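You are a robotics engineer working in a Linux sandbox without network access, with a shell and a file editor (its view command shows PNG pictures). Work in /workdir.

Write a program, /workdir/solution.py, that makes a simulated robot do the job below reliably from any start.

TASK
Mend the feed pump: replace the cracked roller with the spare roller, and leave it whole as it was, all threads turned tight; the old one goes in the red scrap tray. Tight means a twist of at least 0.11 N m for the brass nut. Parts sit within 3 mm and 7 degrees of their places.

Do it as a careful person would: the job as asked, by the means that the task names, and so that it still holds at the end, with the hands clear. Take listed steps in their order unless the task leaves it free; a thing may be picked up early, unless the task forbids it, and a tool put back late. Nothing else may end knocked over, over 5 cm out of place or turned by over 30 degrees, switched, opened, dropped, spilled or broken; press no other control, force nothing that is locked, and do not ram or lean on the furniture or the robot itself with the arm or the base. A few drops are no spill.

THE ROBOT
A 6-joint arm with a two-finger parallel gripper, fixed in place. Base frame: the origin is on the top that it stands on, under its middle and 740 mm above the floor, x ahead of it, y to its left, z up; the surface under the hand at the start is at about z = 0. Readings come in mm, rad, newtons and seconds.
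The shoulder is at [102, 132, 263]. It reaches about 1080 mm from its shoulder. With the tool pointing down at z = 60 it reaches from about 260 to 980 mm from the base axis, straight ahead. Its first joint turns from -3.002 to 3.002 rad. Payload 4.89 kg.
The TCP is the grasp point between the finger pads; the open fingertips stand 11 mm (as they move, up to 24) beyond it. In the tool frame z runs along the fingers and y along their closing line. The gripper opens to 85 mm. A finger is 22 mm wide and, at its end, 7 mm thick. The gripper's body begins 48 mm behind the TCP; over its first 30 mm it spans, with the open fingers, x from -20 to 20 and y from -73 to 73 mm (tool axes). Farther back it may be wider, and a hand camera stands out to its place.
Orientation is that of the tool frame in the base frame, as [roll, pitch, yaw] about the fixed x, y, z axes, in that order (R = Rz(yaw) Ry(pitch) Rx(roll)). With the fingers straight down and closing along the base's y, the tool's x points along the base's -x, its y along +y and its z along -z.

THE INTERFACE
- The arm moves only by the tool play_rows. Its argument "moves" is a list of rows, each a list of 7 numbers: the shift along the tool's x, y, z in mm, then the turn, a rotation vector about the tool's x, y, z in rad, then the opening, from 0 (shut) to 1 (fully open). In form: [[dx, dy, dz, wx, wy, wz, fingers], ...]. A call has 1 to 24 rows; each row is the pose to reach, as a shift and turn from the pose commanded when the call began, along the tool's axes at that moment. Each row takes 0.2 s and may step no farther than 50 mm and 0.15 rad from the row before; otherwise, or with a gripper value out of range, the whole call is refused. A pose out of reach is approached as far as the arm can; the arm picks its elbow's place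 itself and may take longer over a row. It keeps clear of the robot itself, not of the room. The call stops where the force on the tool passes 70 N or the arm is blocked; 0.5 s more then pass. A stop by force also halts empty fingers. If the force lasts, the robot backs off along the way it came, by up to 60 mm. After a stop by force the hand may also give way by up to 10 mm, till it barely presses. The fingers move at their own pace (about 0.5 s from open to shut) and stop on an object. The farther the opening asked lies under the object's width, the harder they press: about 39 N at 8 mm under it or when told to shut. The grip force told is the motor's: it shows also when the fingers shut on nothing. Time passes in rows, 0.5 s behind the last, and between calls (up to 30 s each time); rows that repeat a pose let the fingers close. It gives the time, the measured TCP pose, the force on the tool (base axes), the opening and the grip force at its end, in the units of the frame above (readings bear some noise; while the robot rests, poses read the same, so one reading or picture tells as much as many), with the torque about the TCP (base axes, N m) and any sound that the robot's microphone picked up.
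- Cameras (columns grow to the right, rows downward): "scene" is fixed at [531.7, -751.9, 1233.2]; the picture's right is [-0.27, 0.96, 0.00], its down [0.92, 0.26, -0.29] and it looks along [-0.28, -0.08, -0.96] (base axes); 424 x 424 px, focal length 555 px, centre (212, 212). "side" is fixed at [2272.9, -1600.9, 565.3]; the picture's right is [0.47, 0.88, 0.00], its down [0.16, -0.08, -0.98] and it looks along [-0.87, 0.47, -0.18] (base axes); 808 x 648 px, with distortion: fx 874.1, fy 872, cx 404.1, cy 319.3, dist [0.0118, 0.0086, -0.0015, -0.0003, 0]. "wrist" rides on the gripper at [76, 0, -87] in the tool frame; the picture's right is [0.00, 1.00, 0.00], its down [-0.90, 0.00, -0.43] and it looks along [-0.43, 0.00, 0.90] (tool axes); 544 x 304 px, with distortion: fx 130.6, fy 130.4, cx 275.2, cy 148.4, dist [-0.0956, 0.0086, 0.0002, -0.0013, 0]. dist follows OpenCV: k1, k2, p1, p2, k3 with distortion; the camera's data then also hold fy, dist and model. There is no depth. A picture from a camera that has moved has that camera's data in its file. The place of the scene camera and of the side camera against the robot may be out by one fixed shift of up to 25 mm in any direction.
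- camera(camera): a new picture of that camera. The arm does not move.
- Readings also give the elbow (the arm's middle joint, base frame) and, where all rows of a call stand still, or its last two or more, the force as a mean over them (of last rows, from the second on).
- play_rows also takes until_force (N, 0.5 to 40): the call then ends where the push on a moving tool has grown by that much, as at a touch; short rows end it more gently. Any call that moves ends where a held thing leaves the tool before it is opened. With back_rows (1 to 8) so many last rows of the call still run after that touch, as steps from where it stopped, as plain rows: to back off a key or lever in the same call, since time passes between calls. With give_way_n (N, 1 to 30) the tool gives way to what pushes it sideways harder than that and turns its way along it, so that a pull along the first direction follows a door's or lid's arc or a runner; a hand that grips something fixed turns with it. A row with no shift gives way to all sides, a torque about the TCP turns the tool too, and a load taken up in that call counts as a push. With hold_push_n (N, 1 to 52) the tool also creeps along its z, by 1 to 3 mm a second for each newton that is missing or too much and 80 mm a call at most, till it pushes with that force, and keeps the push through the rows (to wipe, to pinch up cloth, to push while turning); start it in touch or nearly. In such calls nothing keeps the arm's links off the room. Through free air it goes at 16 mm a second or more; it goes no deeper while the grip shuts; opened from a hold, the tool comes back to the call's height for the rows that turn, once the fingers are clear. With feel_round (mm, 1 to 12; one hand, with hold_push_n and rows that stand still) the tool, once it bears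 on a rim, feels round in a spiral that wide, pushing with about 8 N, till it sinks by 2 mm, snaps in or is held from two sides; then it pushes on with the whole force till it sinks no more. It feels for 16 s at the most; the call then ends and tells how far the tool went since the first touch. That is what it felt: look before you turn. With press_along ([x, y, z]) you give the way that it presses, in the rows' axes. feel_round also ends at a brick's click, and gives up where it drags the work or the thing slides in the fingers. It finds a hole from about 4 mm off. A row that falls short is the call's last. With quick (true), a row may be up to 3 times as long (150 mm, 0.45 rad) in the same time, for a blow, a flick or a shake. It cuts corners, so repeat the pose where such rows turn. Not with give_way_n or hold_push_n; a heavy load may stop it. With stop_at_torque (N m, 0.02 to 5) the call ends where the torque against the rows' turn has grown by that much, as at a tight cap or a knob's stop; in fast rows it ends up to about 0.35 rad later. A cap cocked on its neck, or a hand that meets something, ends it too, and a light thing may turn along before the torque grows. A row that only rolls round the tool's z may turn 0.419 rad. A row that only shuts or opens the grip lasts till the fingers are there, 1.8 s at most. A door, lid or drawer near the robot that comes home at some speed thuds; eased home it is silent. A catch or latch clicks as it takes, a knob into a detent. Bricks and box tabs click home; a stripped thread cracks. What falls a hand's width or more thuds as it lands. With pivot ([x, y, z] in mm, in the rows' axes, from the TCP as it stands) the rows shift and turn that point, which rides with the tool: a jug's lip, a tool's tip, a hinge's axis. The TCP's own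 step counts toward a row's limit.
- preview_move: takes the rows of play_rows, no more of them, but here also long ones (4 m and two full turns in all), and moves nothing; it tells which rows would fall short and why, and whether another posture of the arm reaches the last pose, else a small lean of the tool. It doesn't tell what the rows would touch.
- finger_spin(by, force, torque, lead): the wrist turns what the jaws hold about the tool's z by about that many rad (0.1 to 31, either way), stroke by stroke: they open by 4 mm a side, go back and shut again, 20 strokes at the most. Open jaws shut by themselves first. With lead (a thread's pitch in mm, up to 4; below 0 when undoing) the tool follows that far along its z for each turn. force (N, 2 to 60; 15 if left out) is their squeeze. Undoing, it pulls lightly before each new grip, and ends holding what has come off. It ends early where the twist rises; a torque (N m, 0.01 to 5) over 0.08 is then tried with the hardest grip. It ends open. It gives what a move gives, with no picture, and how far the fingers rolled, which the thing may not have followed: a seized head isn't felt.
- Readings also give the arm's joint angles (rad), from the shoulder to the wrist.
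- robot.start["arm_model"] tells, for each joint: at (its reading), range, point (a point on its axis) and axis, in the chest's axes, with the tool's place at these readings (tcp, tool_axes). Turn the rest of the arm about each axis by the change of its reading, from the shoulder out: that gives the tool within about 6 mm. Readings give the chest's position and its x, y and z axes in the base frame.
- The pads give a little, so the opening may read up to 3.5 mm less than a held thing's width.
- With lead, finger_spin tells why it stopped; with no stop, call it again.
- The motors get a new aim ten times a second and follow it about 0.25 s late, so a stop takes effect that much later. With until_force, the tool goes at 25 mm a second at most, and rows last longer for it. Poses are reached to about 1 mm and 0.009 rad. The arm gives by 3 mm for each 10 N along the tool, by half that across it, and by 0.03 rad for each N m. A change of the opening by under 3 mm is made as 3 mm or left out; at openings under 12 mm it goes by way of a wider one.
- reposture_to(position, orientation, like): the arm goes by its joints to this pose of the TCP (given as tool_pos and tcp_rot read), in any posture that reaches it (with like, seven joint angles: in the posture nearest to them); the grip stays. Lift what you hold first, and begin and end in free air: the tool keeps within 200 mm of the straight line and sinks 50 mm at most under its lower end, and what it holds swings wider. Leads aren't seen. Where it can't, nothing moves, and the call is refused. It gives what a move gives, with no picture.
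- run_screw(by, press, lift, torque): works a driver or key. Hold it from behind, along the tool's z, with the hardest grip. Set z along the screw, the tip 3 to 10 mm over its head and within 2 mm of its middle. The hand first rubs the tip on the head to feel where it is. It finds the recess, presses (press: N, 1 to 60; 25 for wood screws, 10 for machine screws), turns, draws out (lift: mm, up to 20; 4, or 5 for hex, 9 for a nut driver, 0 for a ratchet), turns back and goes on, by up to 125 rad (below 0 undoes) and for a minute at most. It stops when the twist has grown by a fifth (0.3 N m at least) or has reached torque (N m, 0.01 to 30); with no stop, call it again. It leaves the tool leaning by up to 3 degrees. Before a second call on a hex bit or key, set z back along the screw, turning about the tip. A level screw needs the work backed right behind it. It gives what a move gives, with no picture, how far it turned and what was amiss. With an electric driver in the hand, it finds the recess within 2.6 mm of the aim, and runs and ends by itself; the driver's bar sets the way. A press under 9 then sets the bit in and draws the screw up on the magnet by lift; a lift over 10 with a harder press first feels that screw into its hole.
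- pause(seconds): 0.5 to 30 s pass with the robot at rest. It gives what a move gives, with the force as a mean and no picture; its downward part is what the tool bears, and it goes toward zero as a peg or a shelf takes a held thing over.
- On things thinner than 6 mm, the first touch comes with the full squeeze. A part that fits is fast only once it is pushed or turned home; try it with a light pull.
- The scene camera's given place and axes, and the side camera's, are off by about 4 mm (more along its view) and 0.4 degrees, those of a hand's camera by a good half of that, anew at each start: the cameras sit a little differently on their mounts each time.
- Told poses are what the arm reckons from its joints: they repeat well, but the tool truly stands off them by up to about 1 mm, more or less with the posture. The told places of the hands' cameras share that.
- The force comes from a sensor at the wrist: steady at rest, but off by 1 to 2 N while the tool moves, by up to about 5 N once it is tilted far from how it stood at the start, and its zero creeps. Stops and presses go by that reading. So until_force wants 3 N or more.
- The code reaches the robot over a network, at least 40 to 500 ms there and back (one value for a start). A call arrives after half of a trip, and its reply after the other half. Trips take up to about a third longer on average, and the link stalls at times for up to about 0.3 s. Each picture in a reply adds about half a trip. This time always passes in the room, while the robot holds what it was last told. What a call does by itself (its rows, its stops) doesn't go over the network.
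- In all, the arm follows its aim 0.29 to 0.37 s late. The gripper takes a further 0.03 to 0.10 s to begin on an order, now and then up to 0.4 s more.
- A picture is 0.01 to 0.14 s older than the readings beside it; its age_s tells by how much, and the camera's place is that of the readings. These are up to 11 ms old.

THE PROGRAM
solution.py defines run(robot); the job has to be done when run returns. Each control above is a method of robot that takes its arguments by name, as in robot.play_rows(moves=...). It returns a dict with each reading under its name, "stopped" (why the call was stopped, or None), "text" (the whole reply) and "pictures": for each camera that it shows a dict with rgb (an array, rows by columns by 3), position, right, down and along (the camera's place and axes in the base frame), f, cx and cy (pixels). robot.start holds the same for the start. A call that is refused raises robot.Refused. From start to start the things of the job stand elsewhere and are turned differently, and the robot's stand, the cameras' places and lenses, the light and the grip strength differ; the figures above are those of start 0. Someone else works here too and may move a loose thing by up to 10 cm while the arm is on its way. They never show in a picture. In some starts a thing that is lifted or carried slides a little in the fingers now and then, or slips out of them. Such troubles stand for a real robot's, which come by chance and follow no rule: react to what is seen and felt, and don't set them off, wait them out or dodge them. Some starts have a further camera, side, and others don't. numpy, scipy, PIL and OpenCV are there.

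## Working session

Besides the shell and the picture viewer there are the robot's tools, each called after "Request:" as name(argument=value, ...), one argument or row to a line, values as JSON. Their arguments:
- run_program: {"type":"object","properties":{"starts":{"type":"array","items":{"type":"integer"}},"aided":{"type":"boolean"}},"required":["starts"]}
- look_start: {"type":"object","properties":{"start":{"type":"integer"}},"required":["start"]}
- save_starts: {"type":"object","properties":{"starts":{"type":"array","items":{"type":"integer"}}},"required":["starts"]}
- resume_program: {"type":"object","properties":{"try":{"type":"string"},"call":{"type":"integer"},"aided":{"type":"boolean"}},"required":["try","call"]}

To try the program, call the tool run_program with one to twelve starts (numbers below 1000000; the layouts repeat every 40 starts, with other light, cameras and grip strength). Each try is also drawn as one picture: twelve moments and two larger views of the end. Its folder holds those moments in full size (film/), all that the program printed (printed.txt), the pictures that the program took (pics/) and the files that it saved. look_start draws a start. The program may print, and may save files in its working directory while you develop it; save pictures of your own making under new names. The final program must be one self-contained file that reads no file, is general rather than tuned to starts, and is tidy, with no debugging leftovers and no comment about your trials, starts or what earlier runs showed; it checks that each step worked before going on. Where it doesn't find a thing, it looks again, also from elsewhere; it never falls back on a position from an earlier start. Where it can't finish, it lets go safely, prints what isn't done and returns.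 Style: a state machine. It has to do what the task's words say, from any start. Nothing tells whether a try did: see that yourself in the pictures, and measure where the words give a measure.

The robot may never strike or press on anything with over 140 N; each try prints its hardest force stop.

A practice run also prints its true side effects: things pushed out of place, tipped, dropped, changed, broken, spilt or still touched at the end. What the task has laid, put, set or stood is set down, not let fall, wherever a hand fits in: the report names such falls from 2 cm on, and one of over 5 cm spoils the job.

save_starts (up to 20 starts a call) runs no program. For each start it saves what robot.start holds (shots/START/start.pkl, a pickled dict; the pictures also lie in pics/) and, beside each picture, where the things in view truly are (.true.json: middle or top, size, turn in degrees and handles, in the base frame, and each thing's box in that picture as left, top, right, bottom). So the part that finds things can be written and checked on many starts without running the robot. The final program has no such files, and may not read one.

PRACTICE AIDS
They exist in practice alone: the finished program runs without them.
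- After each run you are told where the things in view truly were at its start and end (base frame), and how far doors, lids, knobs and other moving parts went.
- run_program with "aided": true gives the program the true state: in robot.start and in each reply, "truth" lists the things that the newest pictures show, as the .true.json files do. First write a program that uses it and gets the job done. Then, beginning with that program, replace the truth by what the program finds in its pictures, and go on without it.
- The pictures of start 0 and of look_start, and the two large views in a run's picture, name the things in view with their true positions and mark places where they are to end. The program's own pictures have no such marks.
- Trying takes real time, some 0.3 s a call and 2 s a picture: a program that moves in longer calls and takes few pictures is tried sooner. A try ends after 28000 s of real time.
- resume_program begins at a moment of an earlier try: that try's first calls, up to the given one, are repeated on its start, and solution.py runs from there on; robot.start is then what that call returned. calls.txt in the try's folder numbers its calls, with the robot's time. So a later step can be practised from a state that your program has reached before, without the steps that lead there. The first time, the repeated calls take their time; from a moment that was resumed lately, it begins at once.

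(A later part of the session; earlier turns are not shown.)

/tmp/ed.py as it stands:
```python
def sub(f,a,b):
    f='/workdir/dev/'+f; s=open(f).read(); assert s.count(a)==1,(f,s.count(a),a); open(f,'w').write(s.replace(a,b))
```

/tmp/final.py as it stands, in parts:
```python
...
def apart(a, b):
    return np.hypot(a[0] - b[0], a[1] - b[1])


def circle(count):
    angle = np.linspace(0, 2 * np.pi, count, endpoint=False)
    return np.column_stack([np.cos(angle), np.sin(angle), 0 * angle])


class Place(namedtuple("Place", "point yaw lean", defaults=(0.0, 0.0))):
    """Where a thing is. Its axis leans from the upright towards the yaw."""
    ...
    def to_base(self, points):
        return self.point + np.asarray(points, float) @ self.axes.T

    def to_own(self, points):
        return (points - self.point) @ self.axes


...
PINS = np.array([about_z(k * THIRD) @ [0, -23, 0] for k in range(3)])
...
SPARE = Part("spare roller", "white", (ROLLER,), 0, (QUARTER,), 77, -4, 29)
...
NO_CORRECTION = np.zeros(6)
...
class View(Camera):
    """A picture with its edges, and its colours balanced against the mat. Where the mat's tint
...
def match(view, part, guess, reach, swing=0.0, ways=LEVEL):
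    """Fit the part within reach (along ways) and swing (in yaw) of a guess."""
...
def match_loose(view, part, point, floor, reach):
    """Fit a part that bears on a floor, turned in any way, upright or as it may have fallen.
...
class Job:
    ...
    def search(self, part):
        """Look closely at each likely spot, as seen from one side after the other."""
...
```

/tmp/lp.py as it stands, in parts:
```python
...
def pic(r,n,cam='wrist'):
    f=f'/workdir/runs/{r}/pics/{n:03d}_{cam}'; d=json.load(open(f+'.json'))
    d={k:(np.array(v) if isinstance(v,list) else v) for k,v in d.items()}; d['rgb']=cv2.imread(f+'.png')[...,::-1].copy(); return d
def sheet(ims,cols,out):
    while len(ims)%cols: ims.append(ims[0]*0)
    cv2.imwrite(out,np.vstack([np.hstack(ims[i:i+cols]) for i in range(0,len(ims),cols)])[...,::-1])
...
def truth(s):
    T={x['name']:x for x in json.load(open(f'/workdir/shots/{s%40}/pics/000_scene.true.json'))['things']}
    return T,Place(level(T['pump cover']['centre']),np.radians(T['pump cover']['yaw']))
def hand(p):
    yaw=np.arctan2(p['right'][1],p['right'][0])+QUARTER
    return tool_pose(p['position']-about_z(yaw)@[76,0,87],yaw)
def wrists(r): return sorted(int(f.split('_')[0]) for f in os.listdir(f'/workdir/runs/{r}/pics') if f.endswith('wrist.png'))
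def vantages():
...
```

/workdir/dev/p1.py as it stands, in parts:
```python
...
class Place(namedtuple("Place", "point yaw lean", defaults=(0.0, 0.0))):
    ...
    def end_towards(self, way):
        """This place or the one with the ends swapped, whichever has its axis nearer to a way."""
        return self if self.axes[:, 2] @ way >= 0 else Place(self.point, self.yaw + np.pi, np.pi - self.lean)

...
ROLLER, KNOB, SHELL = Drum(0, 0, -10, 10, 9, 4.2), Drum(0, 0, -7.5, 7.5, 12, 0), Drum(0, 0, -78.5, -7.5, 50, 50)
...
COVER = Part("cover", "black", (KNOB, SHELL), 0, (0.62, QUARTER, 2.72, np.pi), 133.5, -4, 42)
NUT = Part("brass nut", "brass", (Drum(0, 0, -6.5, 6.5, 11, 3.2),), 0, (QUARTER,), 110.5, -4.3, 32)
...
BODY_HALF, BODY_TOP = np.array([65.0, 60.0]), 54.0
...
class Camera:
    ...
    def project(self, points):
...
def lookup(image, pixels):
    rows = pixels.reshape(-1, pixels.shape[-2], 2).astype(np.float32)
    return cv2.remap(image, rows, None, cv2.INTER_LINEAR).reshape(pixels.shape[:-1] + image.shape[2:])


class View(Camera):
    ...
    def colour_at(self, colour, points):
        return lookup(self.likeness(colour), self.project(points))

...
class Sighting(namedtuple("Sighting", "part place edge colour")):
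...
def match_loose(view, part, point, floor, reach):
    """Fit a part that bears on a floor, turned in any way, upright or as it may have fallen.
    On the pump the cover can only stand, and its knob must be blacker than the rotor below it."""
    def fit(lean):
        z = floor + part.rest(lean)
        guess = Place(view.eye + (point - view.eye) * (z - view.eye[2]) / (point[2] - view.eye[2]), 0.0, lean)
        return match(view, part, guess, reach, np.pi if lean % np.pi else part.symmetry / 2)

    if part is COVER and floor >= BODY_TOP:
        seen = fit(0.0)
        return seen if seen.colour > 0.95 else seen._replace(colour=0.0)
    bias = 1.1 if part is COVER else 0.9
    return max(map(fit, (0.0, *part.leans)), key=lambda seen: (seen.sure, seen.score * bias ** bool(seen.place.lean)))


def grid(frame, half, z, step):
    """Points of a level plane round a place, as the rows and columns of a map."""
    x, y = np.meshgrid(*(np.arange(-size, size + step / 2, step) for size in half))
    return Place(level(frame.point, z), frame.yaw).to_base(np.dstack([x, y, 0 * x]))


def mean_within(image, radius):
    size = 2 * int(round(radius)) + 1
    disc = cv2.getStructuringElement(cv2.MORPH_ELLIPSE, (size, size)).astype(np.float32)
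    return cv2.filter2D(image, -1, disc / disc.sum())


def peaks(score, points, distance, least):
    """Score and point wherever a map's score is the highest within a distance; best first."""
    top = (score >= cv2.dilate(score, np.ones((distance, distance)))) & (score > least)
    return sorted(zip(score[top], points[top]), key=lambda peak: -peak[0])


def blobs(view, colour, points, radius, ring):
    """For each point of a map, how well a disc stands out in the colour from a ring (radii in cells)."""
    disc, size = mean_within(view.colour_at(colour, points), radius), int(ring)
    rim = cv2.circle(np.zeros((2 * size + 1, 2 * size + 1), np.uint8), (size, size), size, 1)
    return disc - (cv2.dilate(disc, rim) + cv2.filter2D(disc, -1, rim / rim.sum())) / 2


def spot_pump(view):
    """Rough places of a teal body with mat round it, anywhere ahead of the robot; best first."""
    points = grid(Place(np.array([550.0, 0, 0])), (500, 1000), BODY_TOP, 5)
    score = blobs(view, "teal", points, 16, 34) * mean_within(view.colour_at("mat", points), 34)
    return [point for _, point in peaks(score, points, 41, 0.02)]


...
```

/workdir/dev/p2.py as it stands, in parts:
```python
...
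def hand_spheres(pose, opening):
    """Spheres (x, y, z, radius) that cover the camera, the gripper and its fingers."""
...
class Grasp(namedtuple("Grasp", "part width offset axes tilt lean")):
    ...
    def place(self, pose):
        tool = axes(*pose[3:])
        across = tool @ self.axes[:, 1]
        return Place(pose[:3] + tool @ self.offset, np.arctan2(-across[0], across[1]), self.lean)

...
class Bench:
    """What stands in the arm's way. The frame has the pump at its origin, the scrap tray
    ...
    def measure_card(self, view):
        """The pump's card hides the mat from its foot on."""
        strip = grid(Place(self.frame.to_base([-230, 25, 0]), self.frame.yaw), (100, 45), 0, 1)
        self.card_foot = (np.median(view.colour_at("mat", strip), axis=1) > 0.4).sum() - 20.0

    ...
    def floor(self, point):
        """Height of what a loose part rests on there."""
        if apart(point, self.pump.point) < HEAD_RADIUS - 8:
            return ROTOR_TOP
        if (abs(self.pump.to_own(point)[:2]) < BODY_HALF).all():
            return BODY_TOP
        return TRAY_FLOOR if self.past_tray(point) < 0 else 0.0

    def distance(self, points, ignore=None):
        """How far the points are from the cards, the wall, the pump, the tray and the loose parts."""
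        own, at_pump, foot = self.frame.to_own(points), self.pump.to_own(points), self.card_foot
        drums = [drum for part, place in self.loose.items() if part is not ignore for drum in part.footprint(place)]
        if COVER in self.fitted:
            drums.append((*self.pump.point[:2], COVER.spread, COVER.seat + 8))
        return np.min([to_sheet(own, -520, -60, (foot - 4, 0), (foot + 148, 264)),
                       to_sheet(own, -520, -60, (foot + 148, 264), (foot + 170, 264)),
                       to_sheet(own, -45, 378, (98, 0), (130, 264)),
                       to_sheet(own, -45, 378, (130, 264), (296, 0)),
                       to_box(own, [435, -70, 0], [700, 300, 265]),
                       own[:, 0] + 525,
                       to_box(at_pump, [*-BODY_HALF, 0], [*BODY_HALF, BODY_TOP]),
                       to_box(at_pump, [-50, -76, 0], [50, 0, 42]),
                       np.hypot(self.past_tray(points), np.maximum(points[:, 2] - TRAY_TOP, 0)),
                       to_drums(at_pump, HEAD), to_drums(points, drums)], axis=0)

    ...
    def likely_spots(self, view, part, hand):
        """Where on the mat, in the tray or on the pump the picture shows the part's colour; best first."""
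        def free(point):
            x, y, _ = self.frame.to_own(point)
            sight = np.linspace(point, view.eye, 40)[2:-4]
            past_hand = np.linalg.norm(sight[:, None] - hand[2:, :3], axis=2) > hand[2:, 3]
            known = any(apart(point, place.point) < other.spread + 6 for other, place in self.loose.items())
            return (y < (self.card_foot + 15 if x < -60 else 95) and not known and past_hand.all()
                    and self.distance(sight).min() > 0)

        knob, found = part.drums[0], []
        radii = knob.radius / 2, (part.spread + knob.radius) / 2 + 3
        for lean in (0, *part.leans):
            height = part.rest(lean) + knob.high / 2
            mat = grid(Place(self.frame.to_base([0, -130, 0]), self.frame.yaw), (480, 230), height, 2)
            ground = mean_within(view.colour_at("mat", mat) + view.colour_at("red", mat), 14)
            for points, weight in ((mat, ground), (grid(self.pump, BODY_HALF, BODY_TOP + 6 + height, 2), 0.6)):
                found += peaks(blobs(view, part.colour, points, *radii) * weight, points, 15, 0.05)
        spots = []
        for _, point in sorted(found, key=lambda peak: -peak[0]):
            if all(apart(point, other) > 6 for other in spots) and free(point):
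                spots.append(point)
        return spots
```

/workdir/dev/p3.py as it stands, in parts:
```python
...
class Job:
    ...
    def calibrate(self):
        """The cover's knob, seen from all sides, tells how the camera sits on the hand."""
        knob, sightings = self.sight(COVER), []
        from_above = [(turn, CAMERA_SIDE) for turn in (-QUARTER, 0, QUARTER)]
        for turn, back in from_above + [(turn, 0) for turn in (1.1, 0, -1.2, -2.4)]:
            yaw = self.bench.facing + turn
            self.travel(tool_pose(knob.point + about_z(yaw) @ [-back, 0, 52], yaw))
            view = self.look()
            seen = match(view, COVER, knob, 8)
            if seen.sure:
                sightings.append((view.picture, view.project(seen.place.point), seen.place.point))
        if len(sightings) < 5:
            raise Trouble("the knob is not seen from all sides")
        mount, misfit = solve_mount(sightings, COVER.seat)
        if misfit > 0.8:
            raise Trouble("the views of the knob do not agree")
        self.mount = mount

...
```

View /tmp/a.png

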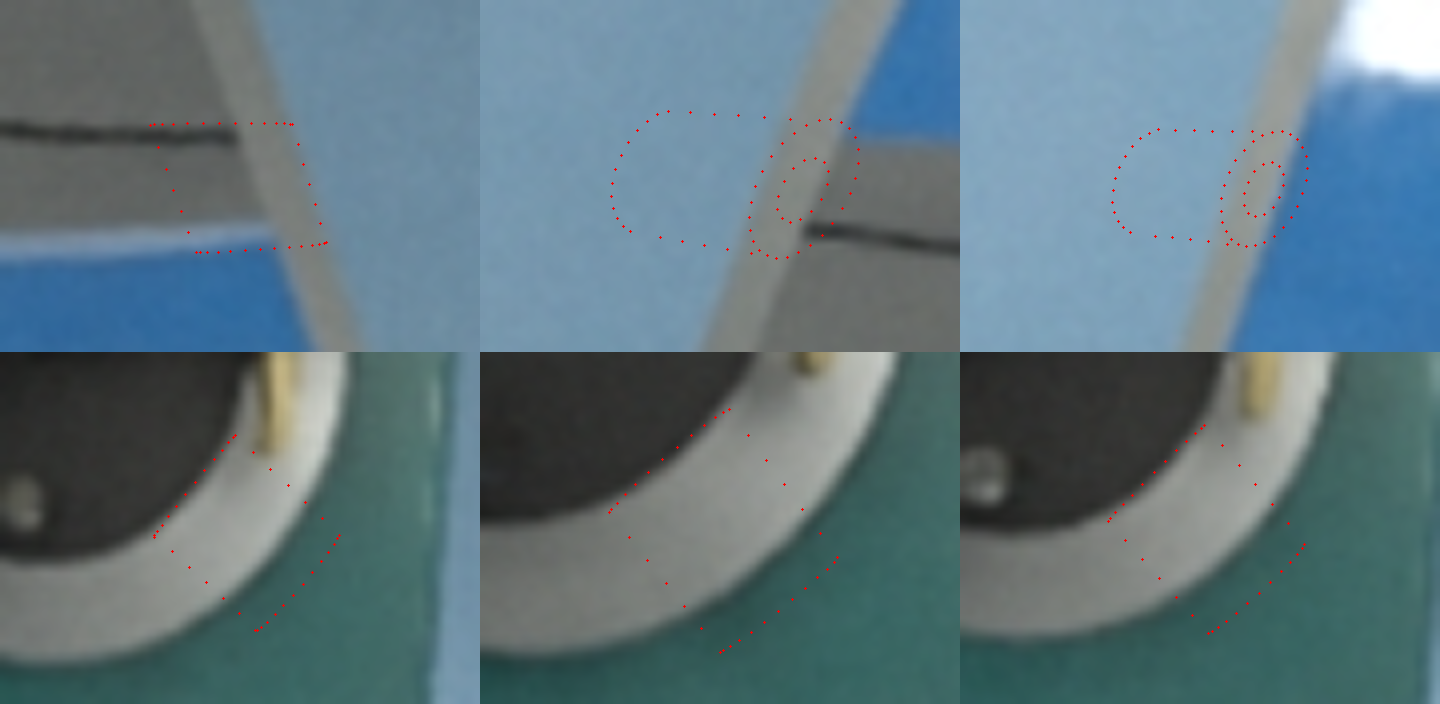

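```bash
cd /workdir; grep -h "# M " runs/025_start18/trace.txt | head -5; cat > /tmp/q.py <<'E'
import glob,re,collections,numpy as np,sys
D=collections.defaultdict(list)
for r in sorted(glob.glob('/workdir/runs/01[3-9]_*')+glob.glob('/workdir/runs/02[0-8]_*')):
    try: L=open(r+'/trace.txt').read().split('\n')
    except: continue
    for l in L:
        m=re.match(r'\s+# M (\S+) (spa\S*) e([\d.]+) c([\d.]+)(.*)',l)
        if m:
            e=re.search(r'err (\[.*?\])',l); e=eval(e.group(1)) if e else None
            lean=re.search(r'lean ?([\d.]+)',l)
            D[m.group(1),None if e is None else bool(np.hypot(e[0],e[1])<4),lean and lean.group(1)].append((float(m.group(3)),float(m.group(4)),r[-12:],l.strip()))
for k,v in sorted(D.items(),key=str):
    a=np.array([x[:2] for x in v]); q=[0,5,50,95,100]
    print(k,len(v),'e',np.percentile(a[:,0],q).round(2),'c',np.percentile(a[:,1],q).round(2),'s',np.percentile(a[:,1]*a[:,0],q).round(2))
    if k[1] is not False:
        for x in sorted(v,key=lambda x:x[0]*x[1])[:5]: print('     ',x[2],x[3][:150])
E
python3 /tmp/q.py
```

```text
   # M search0.0 spare_roller e0.47 c1.00 d[1.8, -1.4, 0.0] err [-1.0, 0.4, 0.0]
   # M search1.6 spare_roller e0.36 c0.81 d[3.4, -4.0, 0.0] err [0.5, -2.4, -1.0]
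   # M sight cover e0.26 c1.00 d[2.0, -3.1, 0.0] err [-1.0, -0.1, 0.0]
   # M calibrate cover e0.26 c1.00 d[-0.0, 1.0, 0.0] err [-1.0, 0.9, 0.0]
   # M calibrate cover e0.28 c1.00 d[0.0, -1.0, 0.0] err [-1.0, -1.1, 0.0]
('in_seat', False, None) 27 e [0.05 0.05 0.1  0.57 0.65] c [0.24 0.24 0.42 0.97 0.98] s [0.01 0.02 0.04 0.55 0.64]
('in_seat', None, None) 13 e [0.09 0.36 0.61 0.65 0.66] c [0.51 0.78 0.99 1.   1.  ] s [0.05 0.34 0.6  0.65 0.65]
      19_start1027 # M in_seat spare_roller e0.09 c0.51 d[-5.2, -3.6, 0.0]
      19_start1001 # M in_seat spare_roller e0.54 c0.98 d[-0.0, -0.1, 0.0]
      19_start1005 # M in_seat spare_roller e0.56 c0.97 d[0.4, 0.4, 0.0]
      19_start1037 # M in_seat spare_roller e0.56 c1.00 d[0.3, 0.4, 0.0]
      19_start1032 # M in_seat spare_roller e0.57 c1.00 d[-0.1, 0.4, 0.0]
('in_seat', True, None) 24 e [0.51 0.52 0.61 0.64 0.66] c [0.95 0.97 0.99 1.   1.  ] s [0.48 0.51 0.6  0.63 0.65]
      015_start102 # M in_seat spare_roller e0.51 c0.95 d[-0.8, -0.9, 0.0] err [-0.2, -1.3, 0.0]
      /013_start28 # M in_seat spare_roller e0.51 c0.99 d[0.2, -0.4, 0.0] err [1.0, 0.5, 0.0]
      015_start106 # M in_seat spare_roller e0.56 c0.98 d[0.2, -0.5, 0.0] err [1.7, -0.1, 0.0]
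      /025_start13 # M in_seat spare_roller e0.56 c0.99 d[-0.1, 0.2, 0.0] err [-0.1, -0.4, 0.0] T180
      015_start100 # M in_seat spare_roller e0.57 c0.99 d[-0.1, 0.8, 0.0] err [0.5, -0.1, 0.0]
('locate0.0', False, None) 3 e [0.11 0.12 0.21 0.52 0.55] c [0.52 0.55 0.86 0.99 1.  ] s [0.06 0.07 0.18 0.51 0.55]
('locate0.0', True, None) 16 e [0.18 0.18 0.44 0.57 0.58] c [0.71 0.75 1.   1.   1.  ] s [0.18 0.18 0.38 0.57 0.58]
      /025_start13 # M locate0.0 spare_roller e0.18 c0.99 d[1.3, 0.4, 0.0] err [1.3, -0.1, 1.0] T90
      /025_start15 # M locate0.0 spare_roller e0.18 c1.00 d[-3.4, -3.7, 0.0] err [-0.8, -0.4, 1.0] T90
      /025_start15 # M locate0.0 spare_roller e0.19 c0.99 d[2.4, 1.5, 0.0] err [-0.8, 1.8, 1.0] T90
      /025_start13 # M locate0.0 spare_roller e0.19 c1.00 d[-1.3, -1.5, 0.0] err [-1.1, -1.3, 1.0] T90
      /025_start15 # M locate0.0 spare_roller e0.22 c0.90 d[1.5, -0.4, 0.0] err [-0.9, 0.2, 1.0] T90
('locate1.6', False, None) 4 e [0.21 0.21 0.24 0.32 0.33] c [0.44 0.46 0.59 0.78 0.81] s [0.09 0.1  0.16 0.19 0.19]
('locate1.6', True, None) 15 e [0.19 0.2  0.34 0.68 0.71] c [0.73 0.74 0.84 1.   1.  ] s [0.16 0.17 0.26 0.68 0.71]
      /025_start15 # M locate1.6 spare_roller e0.19 c0.83 d[0.8, 0.8, 0.0] err [1.1, 1.0, -1.0]
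      /025_start15 # M locate1.6 spare_roller e0.21 c0.81 d[2.4, 0.6, 0.0] err [-0.8, 1.4, -1.0]
      /025_start13 # M locate1.6 spare_roller e0.22 c0.82 d[7.3, -5.8, 0.0] err [0.5, -1.9, -1.0]
      /025_start20 # M locate1.6 spare_roller e0.23 c0.84 d[0.2, -2.9, 0.0] err [-0.0, -1.5, -1.0]
      /025_start26 # M locate1.6 spare_roller e0.23 c0.85 d[-0.3, 2.7, 0.0] err [-0.2, 1.1, -1.0]
('locateL', False, None) 26 e [0.11 0.16 0.22 0.52 0.66] c [0.   0.22 0.59 0.96 1.  ] s [0.   0.04 0.13 0.5  0.66]
('locateL', None, None) 15 e [0.14 0.16 0.22 0.31 0.32] c [0.38 0.52 0.83 0.87 0.88] s [0.11 0.12 0.17 0.21 0.24]
      19_start1039 # M locateL spare_roller e0.30 c0.38 d[1.4, -6.7, 0.0]
      19_start1027 # M locateL spare_roller e0.14 c0.86 d[0.0, 0.2, 0.0]
      19_start1027 # M locateL spare_roller e0.17 c0.87 d[-0.2, 0.4, 0.0]
      19_start1005 # M locateL spare_roller e0.27 c0.59 d[1.3, -7.0, 0.0]
      19_start1025 # M locateL spare_roller e0.20 c0.81 d[0.2, -0.7, 0.0]
('locateL', True, None) 40 e [0.15 0.17 0.22 0.36 0.76] c [0.39 0.57 0.84 0.9  1.  ] s [0.08 0.13 0.17 0.3  0.76]
      /018_start23 # M locateL spare_roller e0.21 c0.39 d[8.0, -8.4, 0.0] err [-3.0, 1.8, -1.0]
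      /013_start30 # M locateL spare_roller e0.20 c0.49 d[-1.2, -2.8, 0.0] err [-1.8, -1.3, -1.0]
      /018_start16 # M locateL spare_roller e0.15 c0.88 d[5.0, 0.2, 0.0] err [1.9, 1.0, -1.0]
      s/014_start5 # M locateL spare_roller e0.24 c0.57 d[-0.4, -1.3, 0.0] err [1.1, 1.0, -1.0]
      /013_start28 # M locateL spare_roller e0.16 c0.86 d[-2.4, -4.2, 0.0] err [0.3, 1.2, -1.0]
('locateU', False, None) 24 e [0.1  0.14 0.2  0.53 0.53] c [0.   0.23 0.68 1.   1.  ] s [0.   0.03 0.14 0.53 0.53]
('locateU', None, None) 15 e [0.39 0.42 0.53 0.58 0.59] c [0.43 0.65 1.   1.   1.  ] s [0.18 0.27 0.53 0.58 0.59]
      19_start1039 # M locateU spare_roller e0.43 c0.43 d[2.2, -3.7, 0.0]
      19_start1005 # M locateU spare_roller e0.39 c0.80 d[-0.0, -2.3, 0.0]
      19_start1034 # M locateU spare_roller e0.49 c0.74 d[-0.2, -1.0, 0.0]
      19_start1032 # M locateU spare_roller e0.47 c1.00 d[0.4, -0.4, 0.0]
      19_start1027 # M locateU spare_roller e0.48 c1.00 d[-0.6, 0.6, 0.0]
('locateU', True, None) 42 e [0.14 0.23 0.51 0.55 0.6 ] c [0.61 0.71 1.   1.   1.  ] s [0.11 0.22 0.51 0.55 0.6 ]
      /018_start23 # M locateU spare_roller e0.14 c0.81 d[7.9, -8.4, 0.0] err [-3.1, 1.7, 0.0]
      /018_start23 # M locateU spare_roller e0.18 c1.00 d[1.5, 0.6, 0.0] err [1.6, 1.0, 1.0]
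      /018_start18 # M locateU spare_roller e0.22 c1.00 d[-2.5, 5.0, 0.0] err [1.7, 2.7, 1.0]
      /018_start24 # M locateU spare_roller e0.36 c0.71 d[1.6, -2.5, 0.0] err [-1.7, -0.7, 0.0]
      /013_start30 # M locateU spare_roller e0.35 c0.75 d[0.6, -2.1, 0.0] err [0.0, -0.6, 0.0]
('search0.0', False, None) 4 e [0.55 0.55 0.57 0.61 0.62] c [1. 1. 1. 1. 1.] s [0.55 0.55 0.57 0.61 0.62]
('search0.0', True, None) 25 e [0.18 0.24 0.52 0.61 0.64] c [0.91 0.98 1.   1.   1.  ] s [0.16 0.24 0.52 0.61 0.64]
      /025_start15 # M search0.0 spare_roller e0.18 c0.91 d[-2.2, 3.2, 0.0] err [-0.3, 2.0, 1.0] T90
      /025_start13 # M search0.0 spare_roller e0.24 c0.99 d[0.2, 5.8, 0.0] err [-2.0, 3.4, 1.0] T90
      /025_start13 # M search0.0 spare_roller e0.24 c1.00 d[2.0, -0.6, 0.0] err [0.1, -0.3, 1.0] T90
      /025_start20 # M search0.0 spare_roller e0.38 c1.00 d[-1.4, 2.1, 0.0] err [-0.2, 1.4, 0.0]
      s/022_start9 # M search0.0 spare_roller e0.42 c0.98 d[-0.4, 2.0, 0.0] err [-1.7, -0.6, 0.0]
('search1.6', False, None) 8 e [0.18 0.19 0.24 0.36 0.37] c [0.69 0.72 0.84 0.93 0.96] s [0.17 0.17 0.21 0.27 0.28]
('search1.6', True, None) 21 e [0.19 0.22 0.27 0.59 0.71] c [0.78 0.79 0.86 0.93 1.  ] s [0.17 0.18 0.23 0.54 0.71]
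      /025_start15 # M search1.6 spare_roller e0.19 c0.87 d[-0.1, 2.5, 0.0] err [1.0, 2.1, -1.0]
      s/022_start6 # M search1.6 spare_roller e0.22 c0.82 d[1.1, 1.6, 0.0] err [-0.8, -0.5, -1.0]
      s/022_start3 # M search1.6 spare_roller e0.23 c0.79 d[-1.2, 1.2, 0.0] err [-2.7, 0.5, -1.0]
      s/021_start6 # M search1.6 spare_roller e0.22 c0.84 d[1.9, 0.7, 0.0] err [1.1, -1.7, -1.0]
      s/021_start3 # M search1.6 spare_roller e0.24 c0.78 d[0.8, 2.6, 0.0] err [-1.2, -1.4, -1.0]
('searchL', False, None) 74 e [0.01 0.04 0.26 0.53 0.69] c [0.   0.   0.1  0.9  0.99] s [0.   0.   0.02 0.33 0.68]
('searchL', None, None) 13 e [0.22 0.23 0.28 0.36 0.37] c [0.51 0.65 0.82 0.89 0.9 ] s [0.15 0.17 0.24 0.28 0.29]
      19_start1025 # M searchL spare_roller e0.30 c0.51 d[0.2, -0.1, 0.0]
      19_start1001 # M searchL spare_roller e0.22 c0.84 d[1.1, -0.9, 0.0]
      19_start1037 # M searchL spare_roller e0.24 c0.78 d[5.0, 1.1, 0.0]
      19_start1036 # M searchL spare_roller e0.23 c0.90 d[-1.2, -1.8, 0.0]
      19_start1003 # M searchL spare_roller e0.26 c0.82 d[1.5, -2.4, 0.0]
('searchL', True, None) 48 e [0.22 0.23 0.29 0.47 0.74] c [0.19 0.23 0.83 0.9  1.  ] s [0.08 0.1  0.22 0.36 0.74]
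      s/014_start9 # M searchL spare_roller e0.40 c0.19 d[5.2, -0.0, 0.0] err [0.0, 0.4, 0.0]
      s/014_start9 # M searchL spare_roller e0.43 c0.21 d[7.2, -0.8, 0.0] err [0.0, -0.4, 0.0]
      s/014_start9 # M searchL spare_roller e0.45 c0.22 d[4.9, 0.2, 0.0] err [-0.3, 0.6, 0.0]
      s/014_start9 # M searchL spare_roller e0.43 c0.27 d[6.7, -0.1, 0.0] err [-0.4, 0.4, 0.0]
      s/014_start9 # M searchL spare_roller e0.45 c0.26 d[7.1, -2.2, 0.0] err [-0.0, 0.3, 0.0]
('searchU', False, None) 71 e [0.02 0.03 0.18 0.56 0.61] c [0.   0.   0.13 1.   1.  ] s [0.   0.   0.02 0.56 0.61]
('searchU', None, None) 13 e [0.43 0.45 0.53 0.64 0.66] c [0.74 0.84 1.   1.   1.  ] s [0.37 0.41 0.53 0.64 0.66]
      19_start1025 # M searchU spare_roller e0.50 c0.74 d[2.2, -0.1, 0.0]
      19_start1032 # M searchU spare_roller e0.43 c1.00 d[0.4, -1.7, 0.0]
      19_start1034 # M searchU spare_roller e0.47 c1.00 d[-0.3, 0.4, 0.0]
      19_start1029 # M searchU spare_roller e0.50 c1.00 d[3.2, -0.3, 0.0]
      19_start1003 # M searchU spare_roller e0.51 c1.00 d[2.3, -1.1, 0.0]
('searchU', True, None) 51 e [0.15 0.2  0.51 0.6  0.61] c [0.2  0.52 1.   1.   1.  ] s [0.03 0.12 0.51 0.6  0.61]
      s/014_start9 # M searchU spare_roller e0.15 c0.20 d[7.0, -0.9, 0.0] err [-0.1, -0.4, 1.0]
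      s/014_start9 # M searchU spare_roller e0.15 c0.24 d[8.9, -6.6, 0.0] err [-0.2, -2.2, 1.0]
      s/014_start9 # M searchU spare_roller e0.19 c0.25 d[6.6, -0.6, 0.0] err [-0.6, 1.8, 1.0]
      /018_start15 # M searchU spare_roller e0.21 c0.90 d[4.1, -1.2, 0.0] err [-3.1, -0.1, -55.0]
      /018_start23 # M searchU spare_roller e0.20 c1.00 d[-0.5, -1.4, 0.0] err [-0.5, 0.7, 1.0]
('take', False, None) 7 e [0.29 0.32 0.46 0.53 0.54] c [0.68 0.69 0.74 0.84 0.85] s [0.21 0.23 0.36 0.44 0.46]
('take', None, None) 14 e [0.42 0.43 0.52 0.57 0.58] c [0.74 0.75 0.87 0.92 0.93] s [0.32 0.32 0.45 0.49 0.5 ]
      19_start1003 # M take spare_roller e0.43 c0.74 d[0.6, 0.4, 0.0]
      19_start1001 # M take spare_roller e0.42 c0.76 d[0.9, -0.1, 0.0]
      19_start1036 # M take spare_roller e0.50 c0.79 d[0.1, -1.5, 0.0]
      19_start1032 # M take spare_roller e0.44 c0.93 d[-0.4, 0.9, 0.0]
      19_start1031 # M take spare_roller e0.49 c0.84 d[0.6, -0.4, 0.0]
('take', True, None) 47 e [0.25 0.35 0.48 0.61 0.64] c [0.63 0.64 0.86 0.95 1.  ] s [0.16 0.25 0.42 0.54 0.61]
      /018_start18 # M take spare_roller e0.25 c0.65 d[-1.1, 0.9, 0.0] err [-1.2, 1.4, 0.0]
      /013_start20 # M take spare_roller e0.29 c0.64 d[0.5, 0.7, 0.0] err [0.3, 0.6, 0.0]
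      s/013_start8 # M take spare_roller e0.39 c0.64 d[0.1, 0.9, 0.0] err [0.2, 0.4, 0.0]
      s/014_start6 # M take spare_roller e0.38 c0.66 d[0.6, -0.2, 0.0] err [0.1, 0.0, 0.0]
      015_start100 # M take spare_roller e0.36 c0.78 d[0.2, -0.2, 0.0] err [0.9, -1.0, 0.0]
```

```bash
cd /workdir; grep -H "spare_roller" runs/02[0-8]_*/trace.txt | grep "# M" | grep "1\.6 " | grep T90 | sed 's/runs.//; s/.trace.txt: *# M//' | cut -c1-110; echo; grep -H "spare_roller" runs/01[3-9]_*/trace.txt | grep -E "# M (search|locate)L" | grep -E "err \[-?[0-3]\.[0-9], -?[0-3]\.[0-9], -?0\.0\]" | sed 's/runs.//; s/.trace.txt: *# M//' | cut -c1-110
cat > /tmp/q.py <<'E'
exec(open('/tmp/lp.py').read())
# false sightings of the spare: every look of these runs, at the point under the camera and along the table's edges
rng=np.random.default_rng(0); out=[]
for r in ('029_start2033','029_start2000','029_start2015','029_start2028','029_start2008','029_start2030'):
    s=int(r.split('start')[1]); T,F=truth(s); B=Bench(F); B.tray=F.to_base([270,-5,0]); W=wrists(r); tint=View(pic(r,W[1])).mat_tint
    t=np.array(T['spare roller']['centre'])
    for n in W[2:]:
        p=pic(r,n); o=F.to_own(p['position'])
        if o[2]>300 or o[2]<120: continue
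        v=View(p,NO_CORRECTION,tint)
        cands=[[o[0]+rng.uniform(-40,40),y,10] for y in (-325,62,80) if abs(o[1]-y)<(230 if y<0 else 90) and abs(o[0])>90]
        if np.hypot(o[0],o[1])<40 and n>100: cands+=[[*(42*circle(12)[k])[:2],70] for k in rng.choice(12,1)]
        for c in cands:
            q=F.to_base(c)
            if apart(q,t)<30: continue
            if rng.random()<.5: continue
            x=match_loose(v,SPARE,q,B.floor(q),8); own=F.to_own(x.place.point)
            out.append((round(x.score,2),round(x.edge,2),round(x.place.lean,1),r[-4:],n,own.round().astype(int).tolist(),round(min(apart(own,pp) for pp in PINS))))
print(len(out))
for x in sorted(out)[::-1][:22]: print(*x)
E
timeout 500 python3 /tmp/q.py
```

```text
025_start13 search1.6 spare_roller e0.59 c0.92 d[2.2, 1.9, 0.0] err [0.0, -1.0, 0.0] T90
025_start13 locate1.6 spare_roller e0.34 c0.81 d[-0.2, -0.4, 0.0] err [-0.2, -1.4, 0.0] T90
025_start13 locate1.6 spare_roller e0.67 c1.00 d[0.0, -0.8, 0.0] err [0.3, -0.6, 0.0] T90
025_start13 search1.6 spare_roller e0.71 c1.00 d[2.0, -0.8, 0.0] err [0.1, -0.5, 0.0] T90
025_start13 locate1.6 spare_roller e0.71 c1.00 d[0.1, 0.3, 0.0] err [0.2, -0.2, 0.0] T90
025_start13 locate1.6 spare_roller e0.67 c1.00 d[-1.9, 3.1, 0.0] err [0.3, -0.7, 0.0] T90
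025_start15 search1.6 spare_roller e0.53 c0.93 d[-1.9, 2.9, 0.0] err [-0.5, 1.7, 0.0] T90
025_start15 locate1.6 spare_roller e0.63 c0.92 d[0.6, 0.7, 0.0] err [0.2, 1.1, 0.0] T90
025_start15 locate1.6 spare_roller e0.62 c1.00 d[-4.3, -2.9, 0.0] err [-0.1, 0.5, 0.0] T90
025_start15 locate1.6 spare_roller e0.66 c1.00 d[3.3, 1.9, 0.0] err [-0.5, 1.0, 0.0] T90

014_start9 searchL spare_roller e0.45 c0.26 d[7.1, -2.2, 0.0] err [-0.0, 0.3, 0.0]
014_start9 searchL spare_roller e0.48 c0.26 d[4.7, 0.1, 0.0] err [-0.5, 0.5, 0.0]
014_start9 searchL spare_roller e0.45 c0.22 d[4.9, 0.2, 0.0] err [-0.3, 0.6, 0.0]
014_start9 searchL spare_roller e0.40 c0.19 d[5.2, -0.0, 0.0] err [0.0, 0.4, 0.0]
014_start9 searchL spare_roller e0.43 c0.27 d[6.7, -0.1, 0.0] err [-0.4, 0.4, 0.0]
014_start9 searchL spare_roller e0.45 c0.26 d[6.7, -0.3, 0.0] err [-0.4, 0.1, 0.0]
014_start9 searchL spare_roller e0.43 c0.28 d[9.0, -4.5, 0.0] err [-0.1, -0.1, 0.0]
014_start9 searchL spare_roller e0.43 c0.21 d[7.2, -0.8, 0.0] err [0.0, -0.4, 0.0]
018_start18 searchL spare_roller e0.38 c0.82 d[-0.2, -1.7, 0.0] err [-0.9, 0.9, 0.0]
018_start18 searchL spare_roller e0.53 c0.91 d[-1.0, -4.7, 0.0] err [-0.1, 0.5, 0.0]
018_start18 locateL spare_roller e0.58 c1.00 d[-4.3, 2.5, 0.0] err [-0.1, 0.2, 0.0]
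018_start23 searchL spare_roller e0.74 c1.00 d[0.1, -1.7, 0.0] err [0.1, 0.4, 0.0]
018_start23 locateL spare_roller e0.76 c1.00 d[0.3, 0.3, 0.0] err [0.4, 0.8, 0.0]
018_start24 locateL spare_roller e0.22 c0.54 d[-1.6, 7.5, 0.0] err [-3.5, 3.2, 0.0]
018_start24 searchL spare_roller e0.35 c0.88 d[0.7, -4.1, 0.0] err [-2.4, -3.3, 0.0]
018_start24 searchL spare_roller e0.30 c0.86 d[1.2, -4.7, 0.0] err [-1.9, -3.9, 0.0]
018_start24 locateL spare_roller e0.21 c0.55 d[-1.5, 7.3, 0.0] err [-3.4, 3.4, 0.0]
018_start24 searchL spare_roller e0.29 c0.86 d[1.3, -4.3, 0.0] err [-1.8, -3.5, 0.0]
018_start24 locateL spare_roller e0.23 c0.67 d[0.4, 2.6, 0.0] err [-1.4, -0.9, 0.0]
018_start24 locateL spare_roller e0.28 c0.66 d[0.7, 6.5, 0.0] err [-1.9, -0.2, 0.0]
67
0.2 0.37 1.6 2033 218 [39, 16, 63] 20
0.19 0.31 1.6 2000 194 [222, 75, 9] 212
0.17 0.36 1.6 2028 57 [271, -327, 9] 407
0.17 0.23 1.6 2008 188 [263, 74, 9] 251
0.16 0.26 1.6 2028 197 [-134, 71, 9] 128
0.16 0.25 1.6 2008 315 [0, 50, 63] 43
0.15 0.2 1.6 2000 305 [-279, 75, 9] 266
0.14 0.22 0.0 2028 216 [46, 5, 64] 27
0.13 0.27 1.6 2015 294 [30, -24, 63] 30
0.12 0.24 1.6 2008 288 [25, -29, 63] 26
0.11 0.23 1.6 2015 322 [-23, 46, 63] 35
0.11 0.19 1.6 2000 220 [-33, 18, 63] 15
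0.11 0.18 1.6 2008 296 [-276, 74, 9] 263
0.11 0.11 1.6 2030 184 [303, 73, 9] 290
0.1 0.22 0.0 2033 185 [37, -7, 64] 25
0.1 0.21 1.6 2008 142 [25, -29, 63] 26
0.1 0.19 1.6 2015 296 [49, 9, 63] 29
0.1 0.15 1.6 2030 371 [-317, 74, 9] 303
0.09 0.22 1.6 2028 167 [-23, 30, 63] 19
0.09 0.19 0.0 2000 147 [40, -7, 64] 27
0.09 0.16 1.6 2000 222 [-35, 15, 63] 16
0.09 0.14 0.0 2028 241 [34, -16, 64] 30
```

```bash
cd /workdir; python3 - <<'E'
exec(open('/tmp/ed.py').read())
sub('p1.py','''    On the pump the cover can only stand, and its knob must be blacker than the rotor below it."""''',
'''    On the pump the cover can only stand, and its knob must be blacker than the rotor below it.
    Much else on the bench is pale, so the spare roller has to show clearly."""''')
sub('p1.py','''    if part is COVER and floor >= BODY_TOP:
        seen = fit(0.0)
        return seen if seen.colour > 0.95 else seen._replace(colour=0.0)
    bias = 1.1 if part is COVER else 0.9
    return max(map(fit, (0.0, *part.leans)), key=lambda seen: (seen.sure, seen.score * bias ** bool(seen.place.lean)))
''','''    perched, bias = part is COVER and floor >= BODY_TOP, 1.1 if part is COVER else 0.9
    seen = max(map(fit, (0.0,) if perched else (0.0, *part.leans)),
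               key=lambda seen: (seen.sure, seen.score * bias ** bool(seen.place.lean)))
    doubtful = perched and seen.colour < 0.95 or part is SPARE and seen.score < 0.23
    return seen._replace(colour=0.0) if doubtful else seen
''')
sub('p1.py','''def spot_pump(view):''','''def specks(view, colour, points, radius):
    """For each point of a map, how well it has the colour and edges in all directions round it."""
    du, dv = np.gradient(lookup(view.light, view.project(points)))
    uu, uv, vv = (mean_within(product, 1.5 * radius) for product in (du * du, du * dv, dv * dv))
    weakest = np.sqrt(np.maximum((uu + vv) / 2 - np.hypot((uu - vv) / 2, uv), 0))
    return radius * weakest * mean_within(view.colour_at(colour, points), radius)


def spot_pump(view):''')
sub('p2.py','''            ground = mean_within(view.colour_at("mat", mat) + view.colour_at("red", mat), 14)
            for points, weight in ((mat, ground), (grid(self.pump, BODY_HALF, BODY_TOP + 6 + height, 2), 0.6)):
                found += peaks(blobs(view, part.colour, points, *radii) * weight, points, 15, 0.05)
''','''            top = grid(self.pump, BODY_HALF, BODY_TOP + 6 + height, 2)
            on_mat, on_top = (blobs(view, part.colour, points, *radii) for points in (mat, top))
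            on_mat *= mean_within(view.colour_at("mat", mat) + view.colour_at("red", mat), 14)
            if part is SPARE:  # beside the mat the bench is as pale as the roller
                on_mat = np.maximum(on_mat, specks(view, part.colour, mat, radii[0]))
            found += peaks(on_mat, mat, 15, 0.05) + peaks(0.6 * on_top, top, 15, 0.05)
''')
sub('p2.py','''            return (y < (self.card_foot + 15 if x < -60 else 95) and not known and past_hand.all()
                    and self.distance(sight).min() > 0)
''','''            return (y < (self.card_foot + 15 if x < -60 else 95) and not known and not self.on_pin(part, point)
                    and past_hand.all() and self.distance(sight).min() > 0)
''')
sub('p2.py','''    def distance(self, points, ignore=None):''','''    def on_pin(self, part, point):
        """What looks like the spare on a pin of the rotor is one of the pump's own rollers."""
        return part is SPARE and apart(self.pump.to_base(PINS).T, point).min() < ROLLER.radius

    def distance(self, points, ignore=None):''')
sub('p3.py','''        if seen.sure:
            self.bench.loose[part] = seen.place.end_towards(self.nut_top) if part is NUT else seen.place
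        return seen.sure
''','''        if not seen.sure or self.bench.on_pin(part, seen.place.point):
            return False
        self.bench.loose[part] = seen.place.end_towards(self.nut_top) if part is NUT else seen.place
        return True
''')
E
sh dev/build.sh final; cat > /tmp/q.py <<'E'
exec(open('/tmp/lp.py').read())
V=list(vantages().items())+[(2033,('029_start2033',n)) for n in (214,228,233,239,243,247)]
ranks=[]
for s,(r,n) in V:
    T,F=truth(s); p=pic(r,n); v=View(p); B=Bench(F); B.tray=F.to_base([270,-5,0]); B.measure_card(v)
    if n>100: B.fitted=set()
    S=B.likely_spots(v,SPARE,hand_spheres(hand(p),42 if n<100 else 29)); t=np.array(T['spare roller']['centre'])
    k=[i for i,q in enumerate(S) if apart(q,t)<14]; ranks.append(k[0] if k else 20)
    if ranks[-1] or s%40==33: print(s,n,k,[F.to_own(q).round().astype(int).tolist() for q in S[:5]])
print(np.bincount(ranks))
E
python3 /tmp/q.py
```

```text
1406 /tmp/final.py
33 10 [0] [[142, 70, 15], [182, -322, 14], [370, -320, 15], [322, -320, 15], [65, 60, 75]]
2033 10 [0] [[150, 72, 15], [76, -324, 14], [246, -320, 15], [478, -318, 15], [320, -320, 14]]
2033 214 [0] [[150, 72, 14], [480, -320, 15], [372, -320, 14], [244, -320, 15], [21, -26, 74]]
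2033 228 [0] [[150, 72, 15], [480, -318, 15], [238, -320, 15], [21, -26, 74], [366, -318, 15]]
2033 233 [0] [[150, 72, 14], [366, -320, 14], [480, -320, 15], [21, -26, 74], [198, -320, 15]]
2033 239 [0] [[150, 70, 15], [480, -318, 15], [264, -320, 15], [358, -320, 14], [21, -26, 74]]
2033 243 [0] [[150, 72, 14], [478, -318, 15], [23, -24, 75], [372, -318, 15], [33, 22, 74]]
2033 247 [0] [[150, 72, 14], [480, -320, 15], [374, -320, 14], [19, -28, 74], [244, -320, 15]]
[83]
```

```bash
cd /workdir; cat > /tmp/q2.py <<'E'
exec(open('/tmp/lp.py').read())
r='029_start2030'; T,F=truth(30); ims=[]
W=[n for n in wrists(r) if n>190][:20]
for n in W:
    p=pic(r,n); h=hand(p); print(n,F.to_own(p['position']).round(),end='; ')
    im=cv2.resize(p['rgb'][20:240,135:415],None,fx=1.15,fy=1.15,interpolation=cv2.INTER_CUBIC); cv2.putText(im,str(n),(5,15),0,0.5,(255,0,0),1); ims.append(im)
sheet(ims,5,'/tmp/b.png')
E
python3 /tmp/q2.py
```

```text
191 [257.  16. 145.]; 194 [ -1.   1. 208.]; 196 [ -62. -133.  140.]; 199 [-63. -68. 116.]; 202 [ -2.  20. 426.]; 205 [ -64. -135.  141.]; 207 [ -4.   4. 208.]; 209 [ -64. -135.  141.]; 212 [-65. -84. 132.]; 227 [-41. -60. 140.]; 230 [-40. -60. 147.]; 255 [ -1.  19. 426.]; 257 [-21. -61. 141.]; 260 [ -3.   3. 208.]; 262 [-21. -60. 141.]; 265 [-21. -61. 147.]; 282 [  0.   1. 207.]; 284 [  0.   1. 207.]; 286 [-120.  -40.  138.]; 289 [-120.  -40.  151.]; 
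```

View /tmp/b.png

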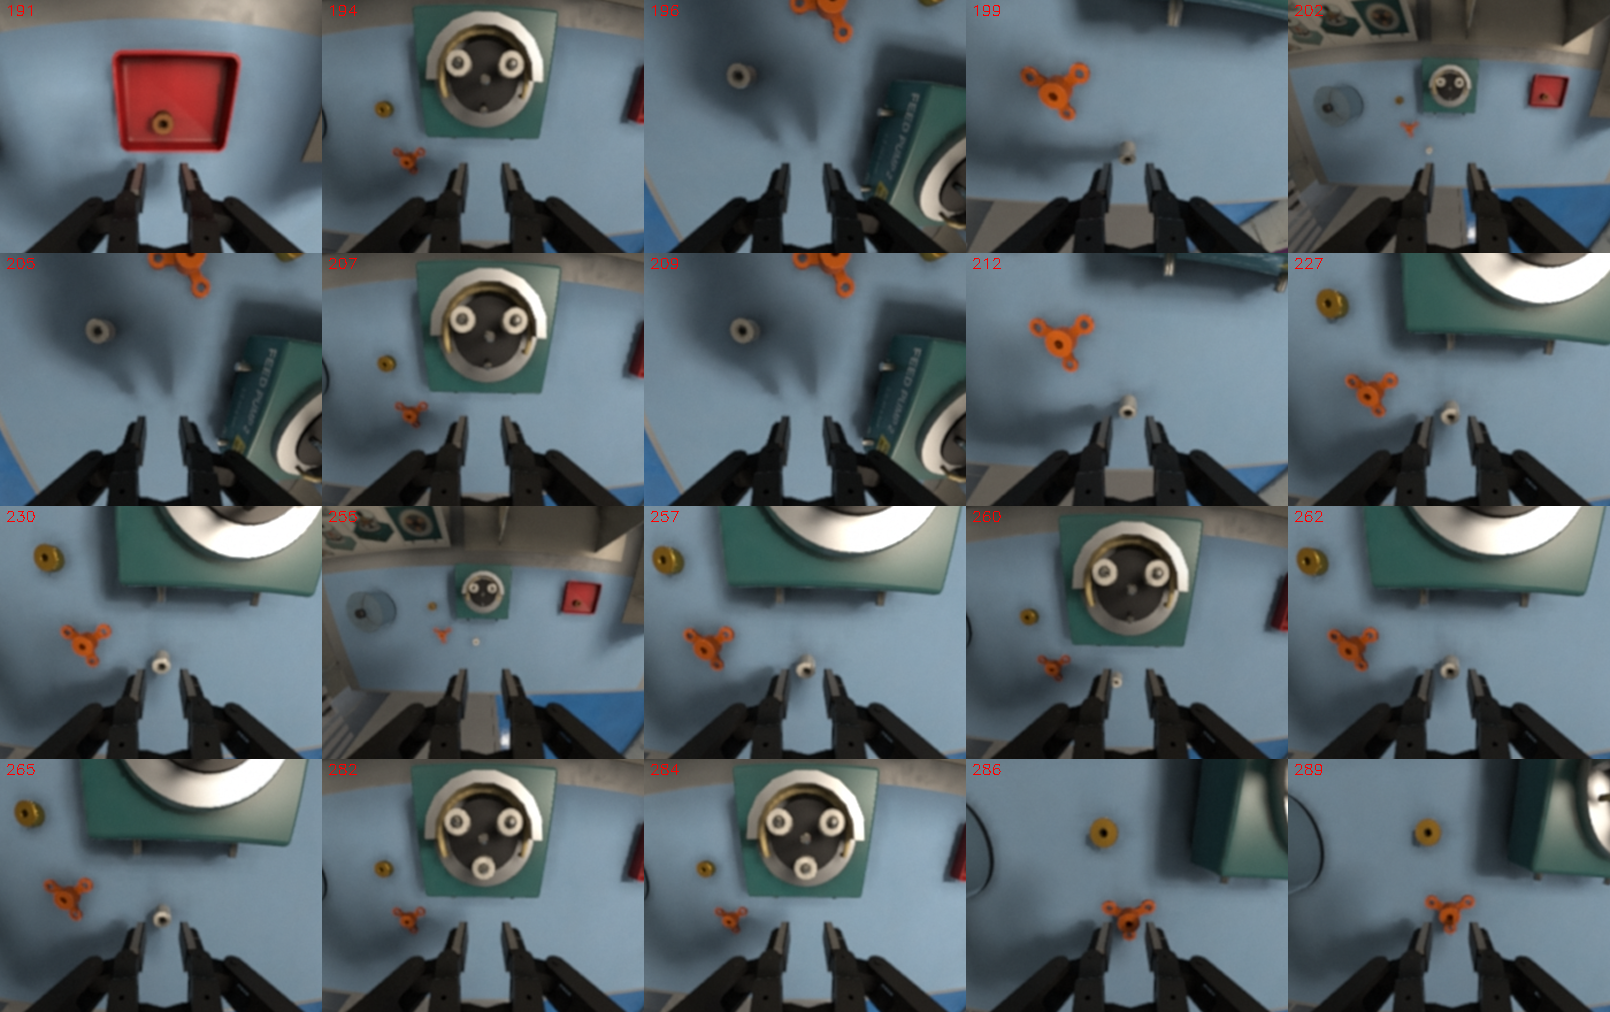

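```bash
cd /workdir; cat > /tmp/q.py <<'E'
exec(open('/tmp/lp.py').read())
out=[]
for r in sorted(os.listdir('runs')):
    if not r.startswith(('029','019')): continue
    s=int(r.split('start')[1]); T,F=truth(s); W=wrists(r); tint=View(pic(r,W[1])).mat_tint; t=np.array(T['spare roller']['centre'],float)
    row=[]
    for n in W[2:]:
        p=pic(r,n); e=p['position']
        if n>235 or e[2]>230 or apart(e,t)>(125 if s%40==30 else 100) or apart(e,F.point)<45: continue
        if 14<n<150: continue
        v=View(p,NO_CORRECTION,tint); x=match(v,SPARE,Place(t),8)
        if apart(x.place.point,t)<6 and x.edge>.15: row.append(f'{n}:d{apart(e,t):.0f} e{x.edge:.2f} c{x.colour:.2f} s{x.score:.2f}')
    print(r[4:],' | '.join(row))
E
timeout 500 python3 /tmp/q.py
```

```text
start1001 13:d3 e0.53 c1.00 s0.53 | 197:d2 e0.48 c1.00 s0.48 | 200:d74 e0.43 c0.77 s0.33
start1003 12:d4 e0.51 c1.00 s0.51 | 194:d2 e0.47 c1.00 s0.47 | 197:d75 e0.43 c0.74 s0.32
start1005 12:d78 e0.54 c1.00 s0.54 | 191:d79 e0.37 c0.80 s0.30 | 195:d76 e0.52 c0.89 s0.46
start1025 13:d3 e0.48 c0.74 s0.36 | 166:d24 e0.55 c1.00 s0.55 | 195:d1 e0.49 c1.00 s0.49 | 200:d76 e0.48 c0.89 s0.43
start1027 13:d6 e0.58 c0.91 s0.53 | 160:d42 e0.55 c1.00 s0.55 | 190:d4 e0.55 c1.00 s0.55 | 193:d76 e0.52 c0.91 s0.47
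start1029 13:d5 e0.50 c1.00 s0.50 | 198:d3 e0.39 c1.00 s0.39 | 201:d76 e0.45 c0.87 s0.40
start1031 13:d5 e0.66 c1.00 s0.66 | 196:d4 e0.56 c1.00 s0.56 | 199:d76 e0.50 c0.85 s0.42
start1032 12:d3 e0.44 c1.00 s0.44 | 198:d2 e0.45 c1.00 s0.45 | 201:d77 e0.42 c0.93 s0.39
start1034 12:d77 e0.47 c1.00 s0.47 | 161:d68 e0.55 c1.00 s0.55 | 184:d100 e0.44 c0.98 s0.43 | 213:d77 e0.46 c0.75 s0.35 | 217:d76 e0.50 c0.87 s0.43
start1036 13:d4 e0.52 c1.00 s0.52 | 201:d3 e0.52 c1.00 s0.52 | 204:d60 e0.50 c0.79 s0.39
start1037 12:d3 e0.63 c1.00 s0.63 | 199:d1 e0.45 c1.00 s0.45 | 203:d74 e0.52 c0.89 s0.46
start1039 13:d79 e0.60 c1.00 s0.60 | 195:d79 e0.39 c0.44 s0.17 | 198:d75 e0.53 c0.90 s0.48
start2000 12:d5 e0.58 c1.00 s0.58
start2001 12:d6 e0.46 c1.00 s0.46 | 198:d1 e0.40 c1.00 s0.40 | 201:d75 e0.43 c0.73 s0.31
start2005 12:d80 e0.53 c1.00 s0.53
start2008 13:d4 e0.43 c1.00 s0.43 | 193:d3 e0.30 c1.00 s0.30 | 197:d48 e0.48 c0.85 s0.41
start2009 12:d35 e0.48 c0.99 s0.47 | 165:d62 e0.56 c1.00 s0.56 | 195:d1 e0.55 c1.00 s0.55 | 198:d75 e0.59 c0.96 s0.57
start2015 12:d5 e0.35 c1.00 s0.35 | 199:d2 e0.31 c0.99 s0.31 | 202:d76 e0.39 c0.89 s0.35
start2017 13:d4 e0.49 c1.00 s0.49 | 198:d2 e0.37 c1.00 s0.37 | 201:d48 e0.32 c0.76 s0.24
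start2020 13:d1 e0.49 c1.00 s0.49 | 185:d95 e0.55 c1.00 s0.55 | 192:d85 e0.53 c1.00 s0.53 | 197:d3 e0.62 c1.00 s0.62 | 200:d27 e0.47 c1.00 s0.47
start2028 12:d1 e0.42 c1.00 s0.42 | 194:d3 e0.37 c1.00 s0.37 | 197:d77 e0.39 c0.82 s0.32
start2030 13:d54 e0.37 c0.73 s0.27 | 196:d53 e0.39 c0.53 s0.21 | 199:d118 e0.21 c0.46 s0.10 | 205:d51 e0.34 c0.55 s0.19 | 209:d51 e0.35 c0.56 s0.20 | 212:d102 e0.34 c0.70 s0.24
start2033 
start2038 13:d1 e0.47 c1.00 s0.47 | 182:d95 e0.32 c0.64 s0.20 | 214:d3 e0.35 c1.00 s0.35 | 218:d47 e0.49 c0.94 s0.46
```

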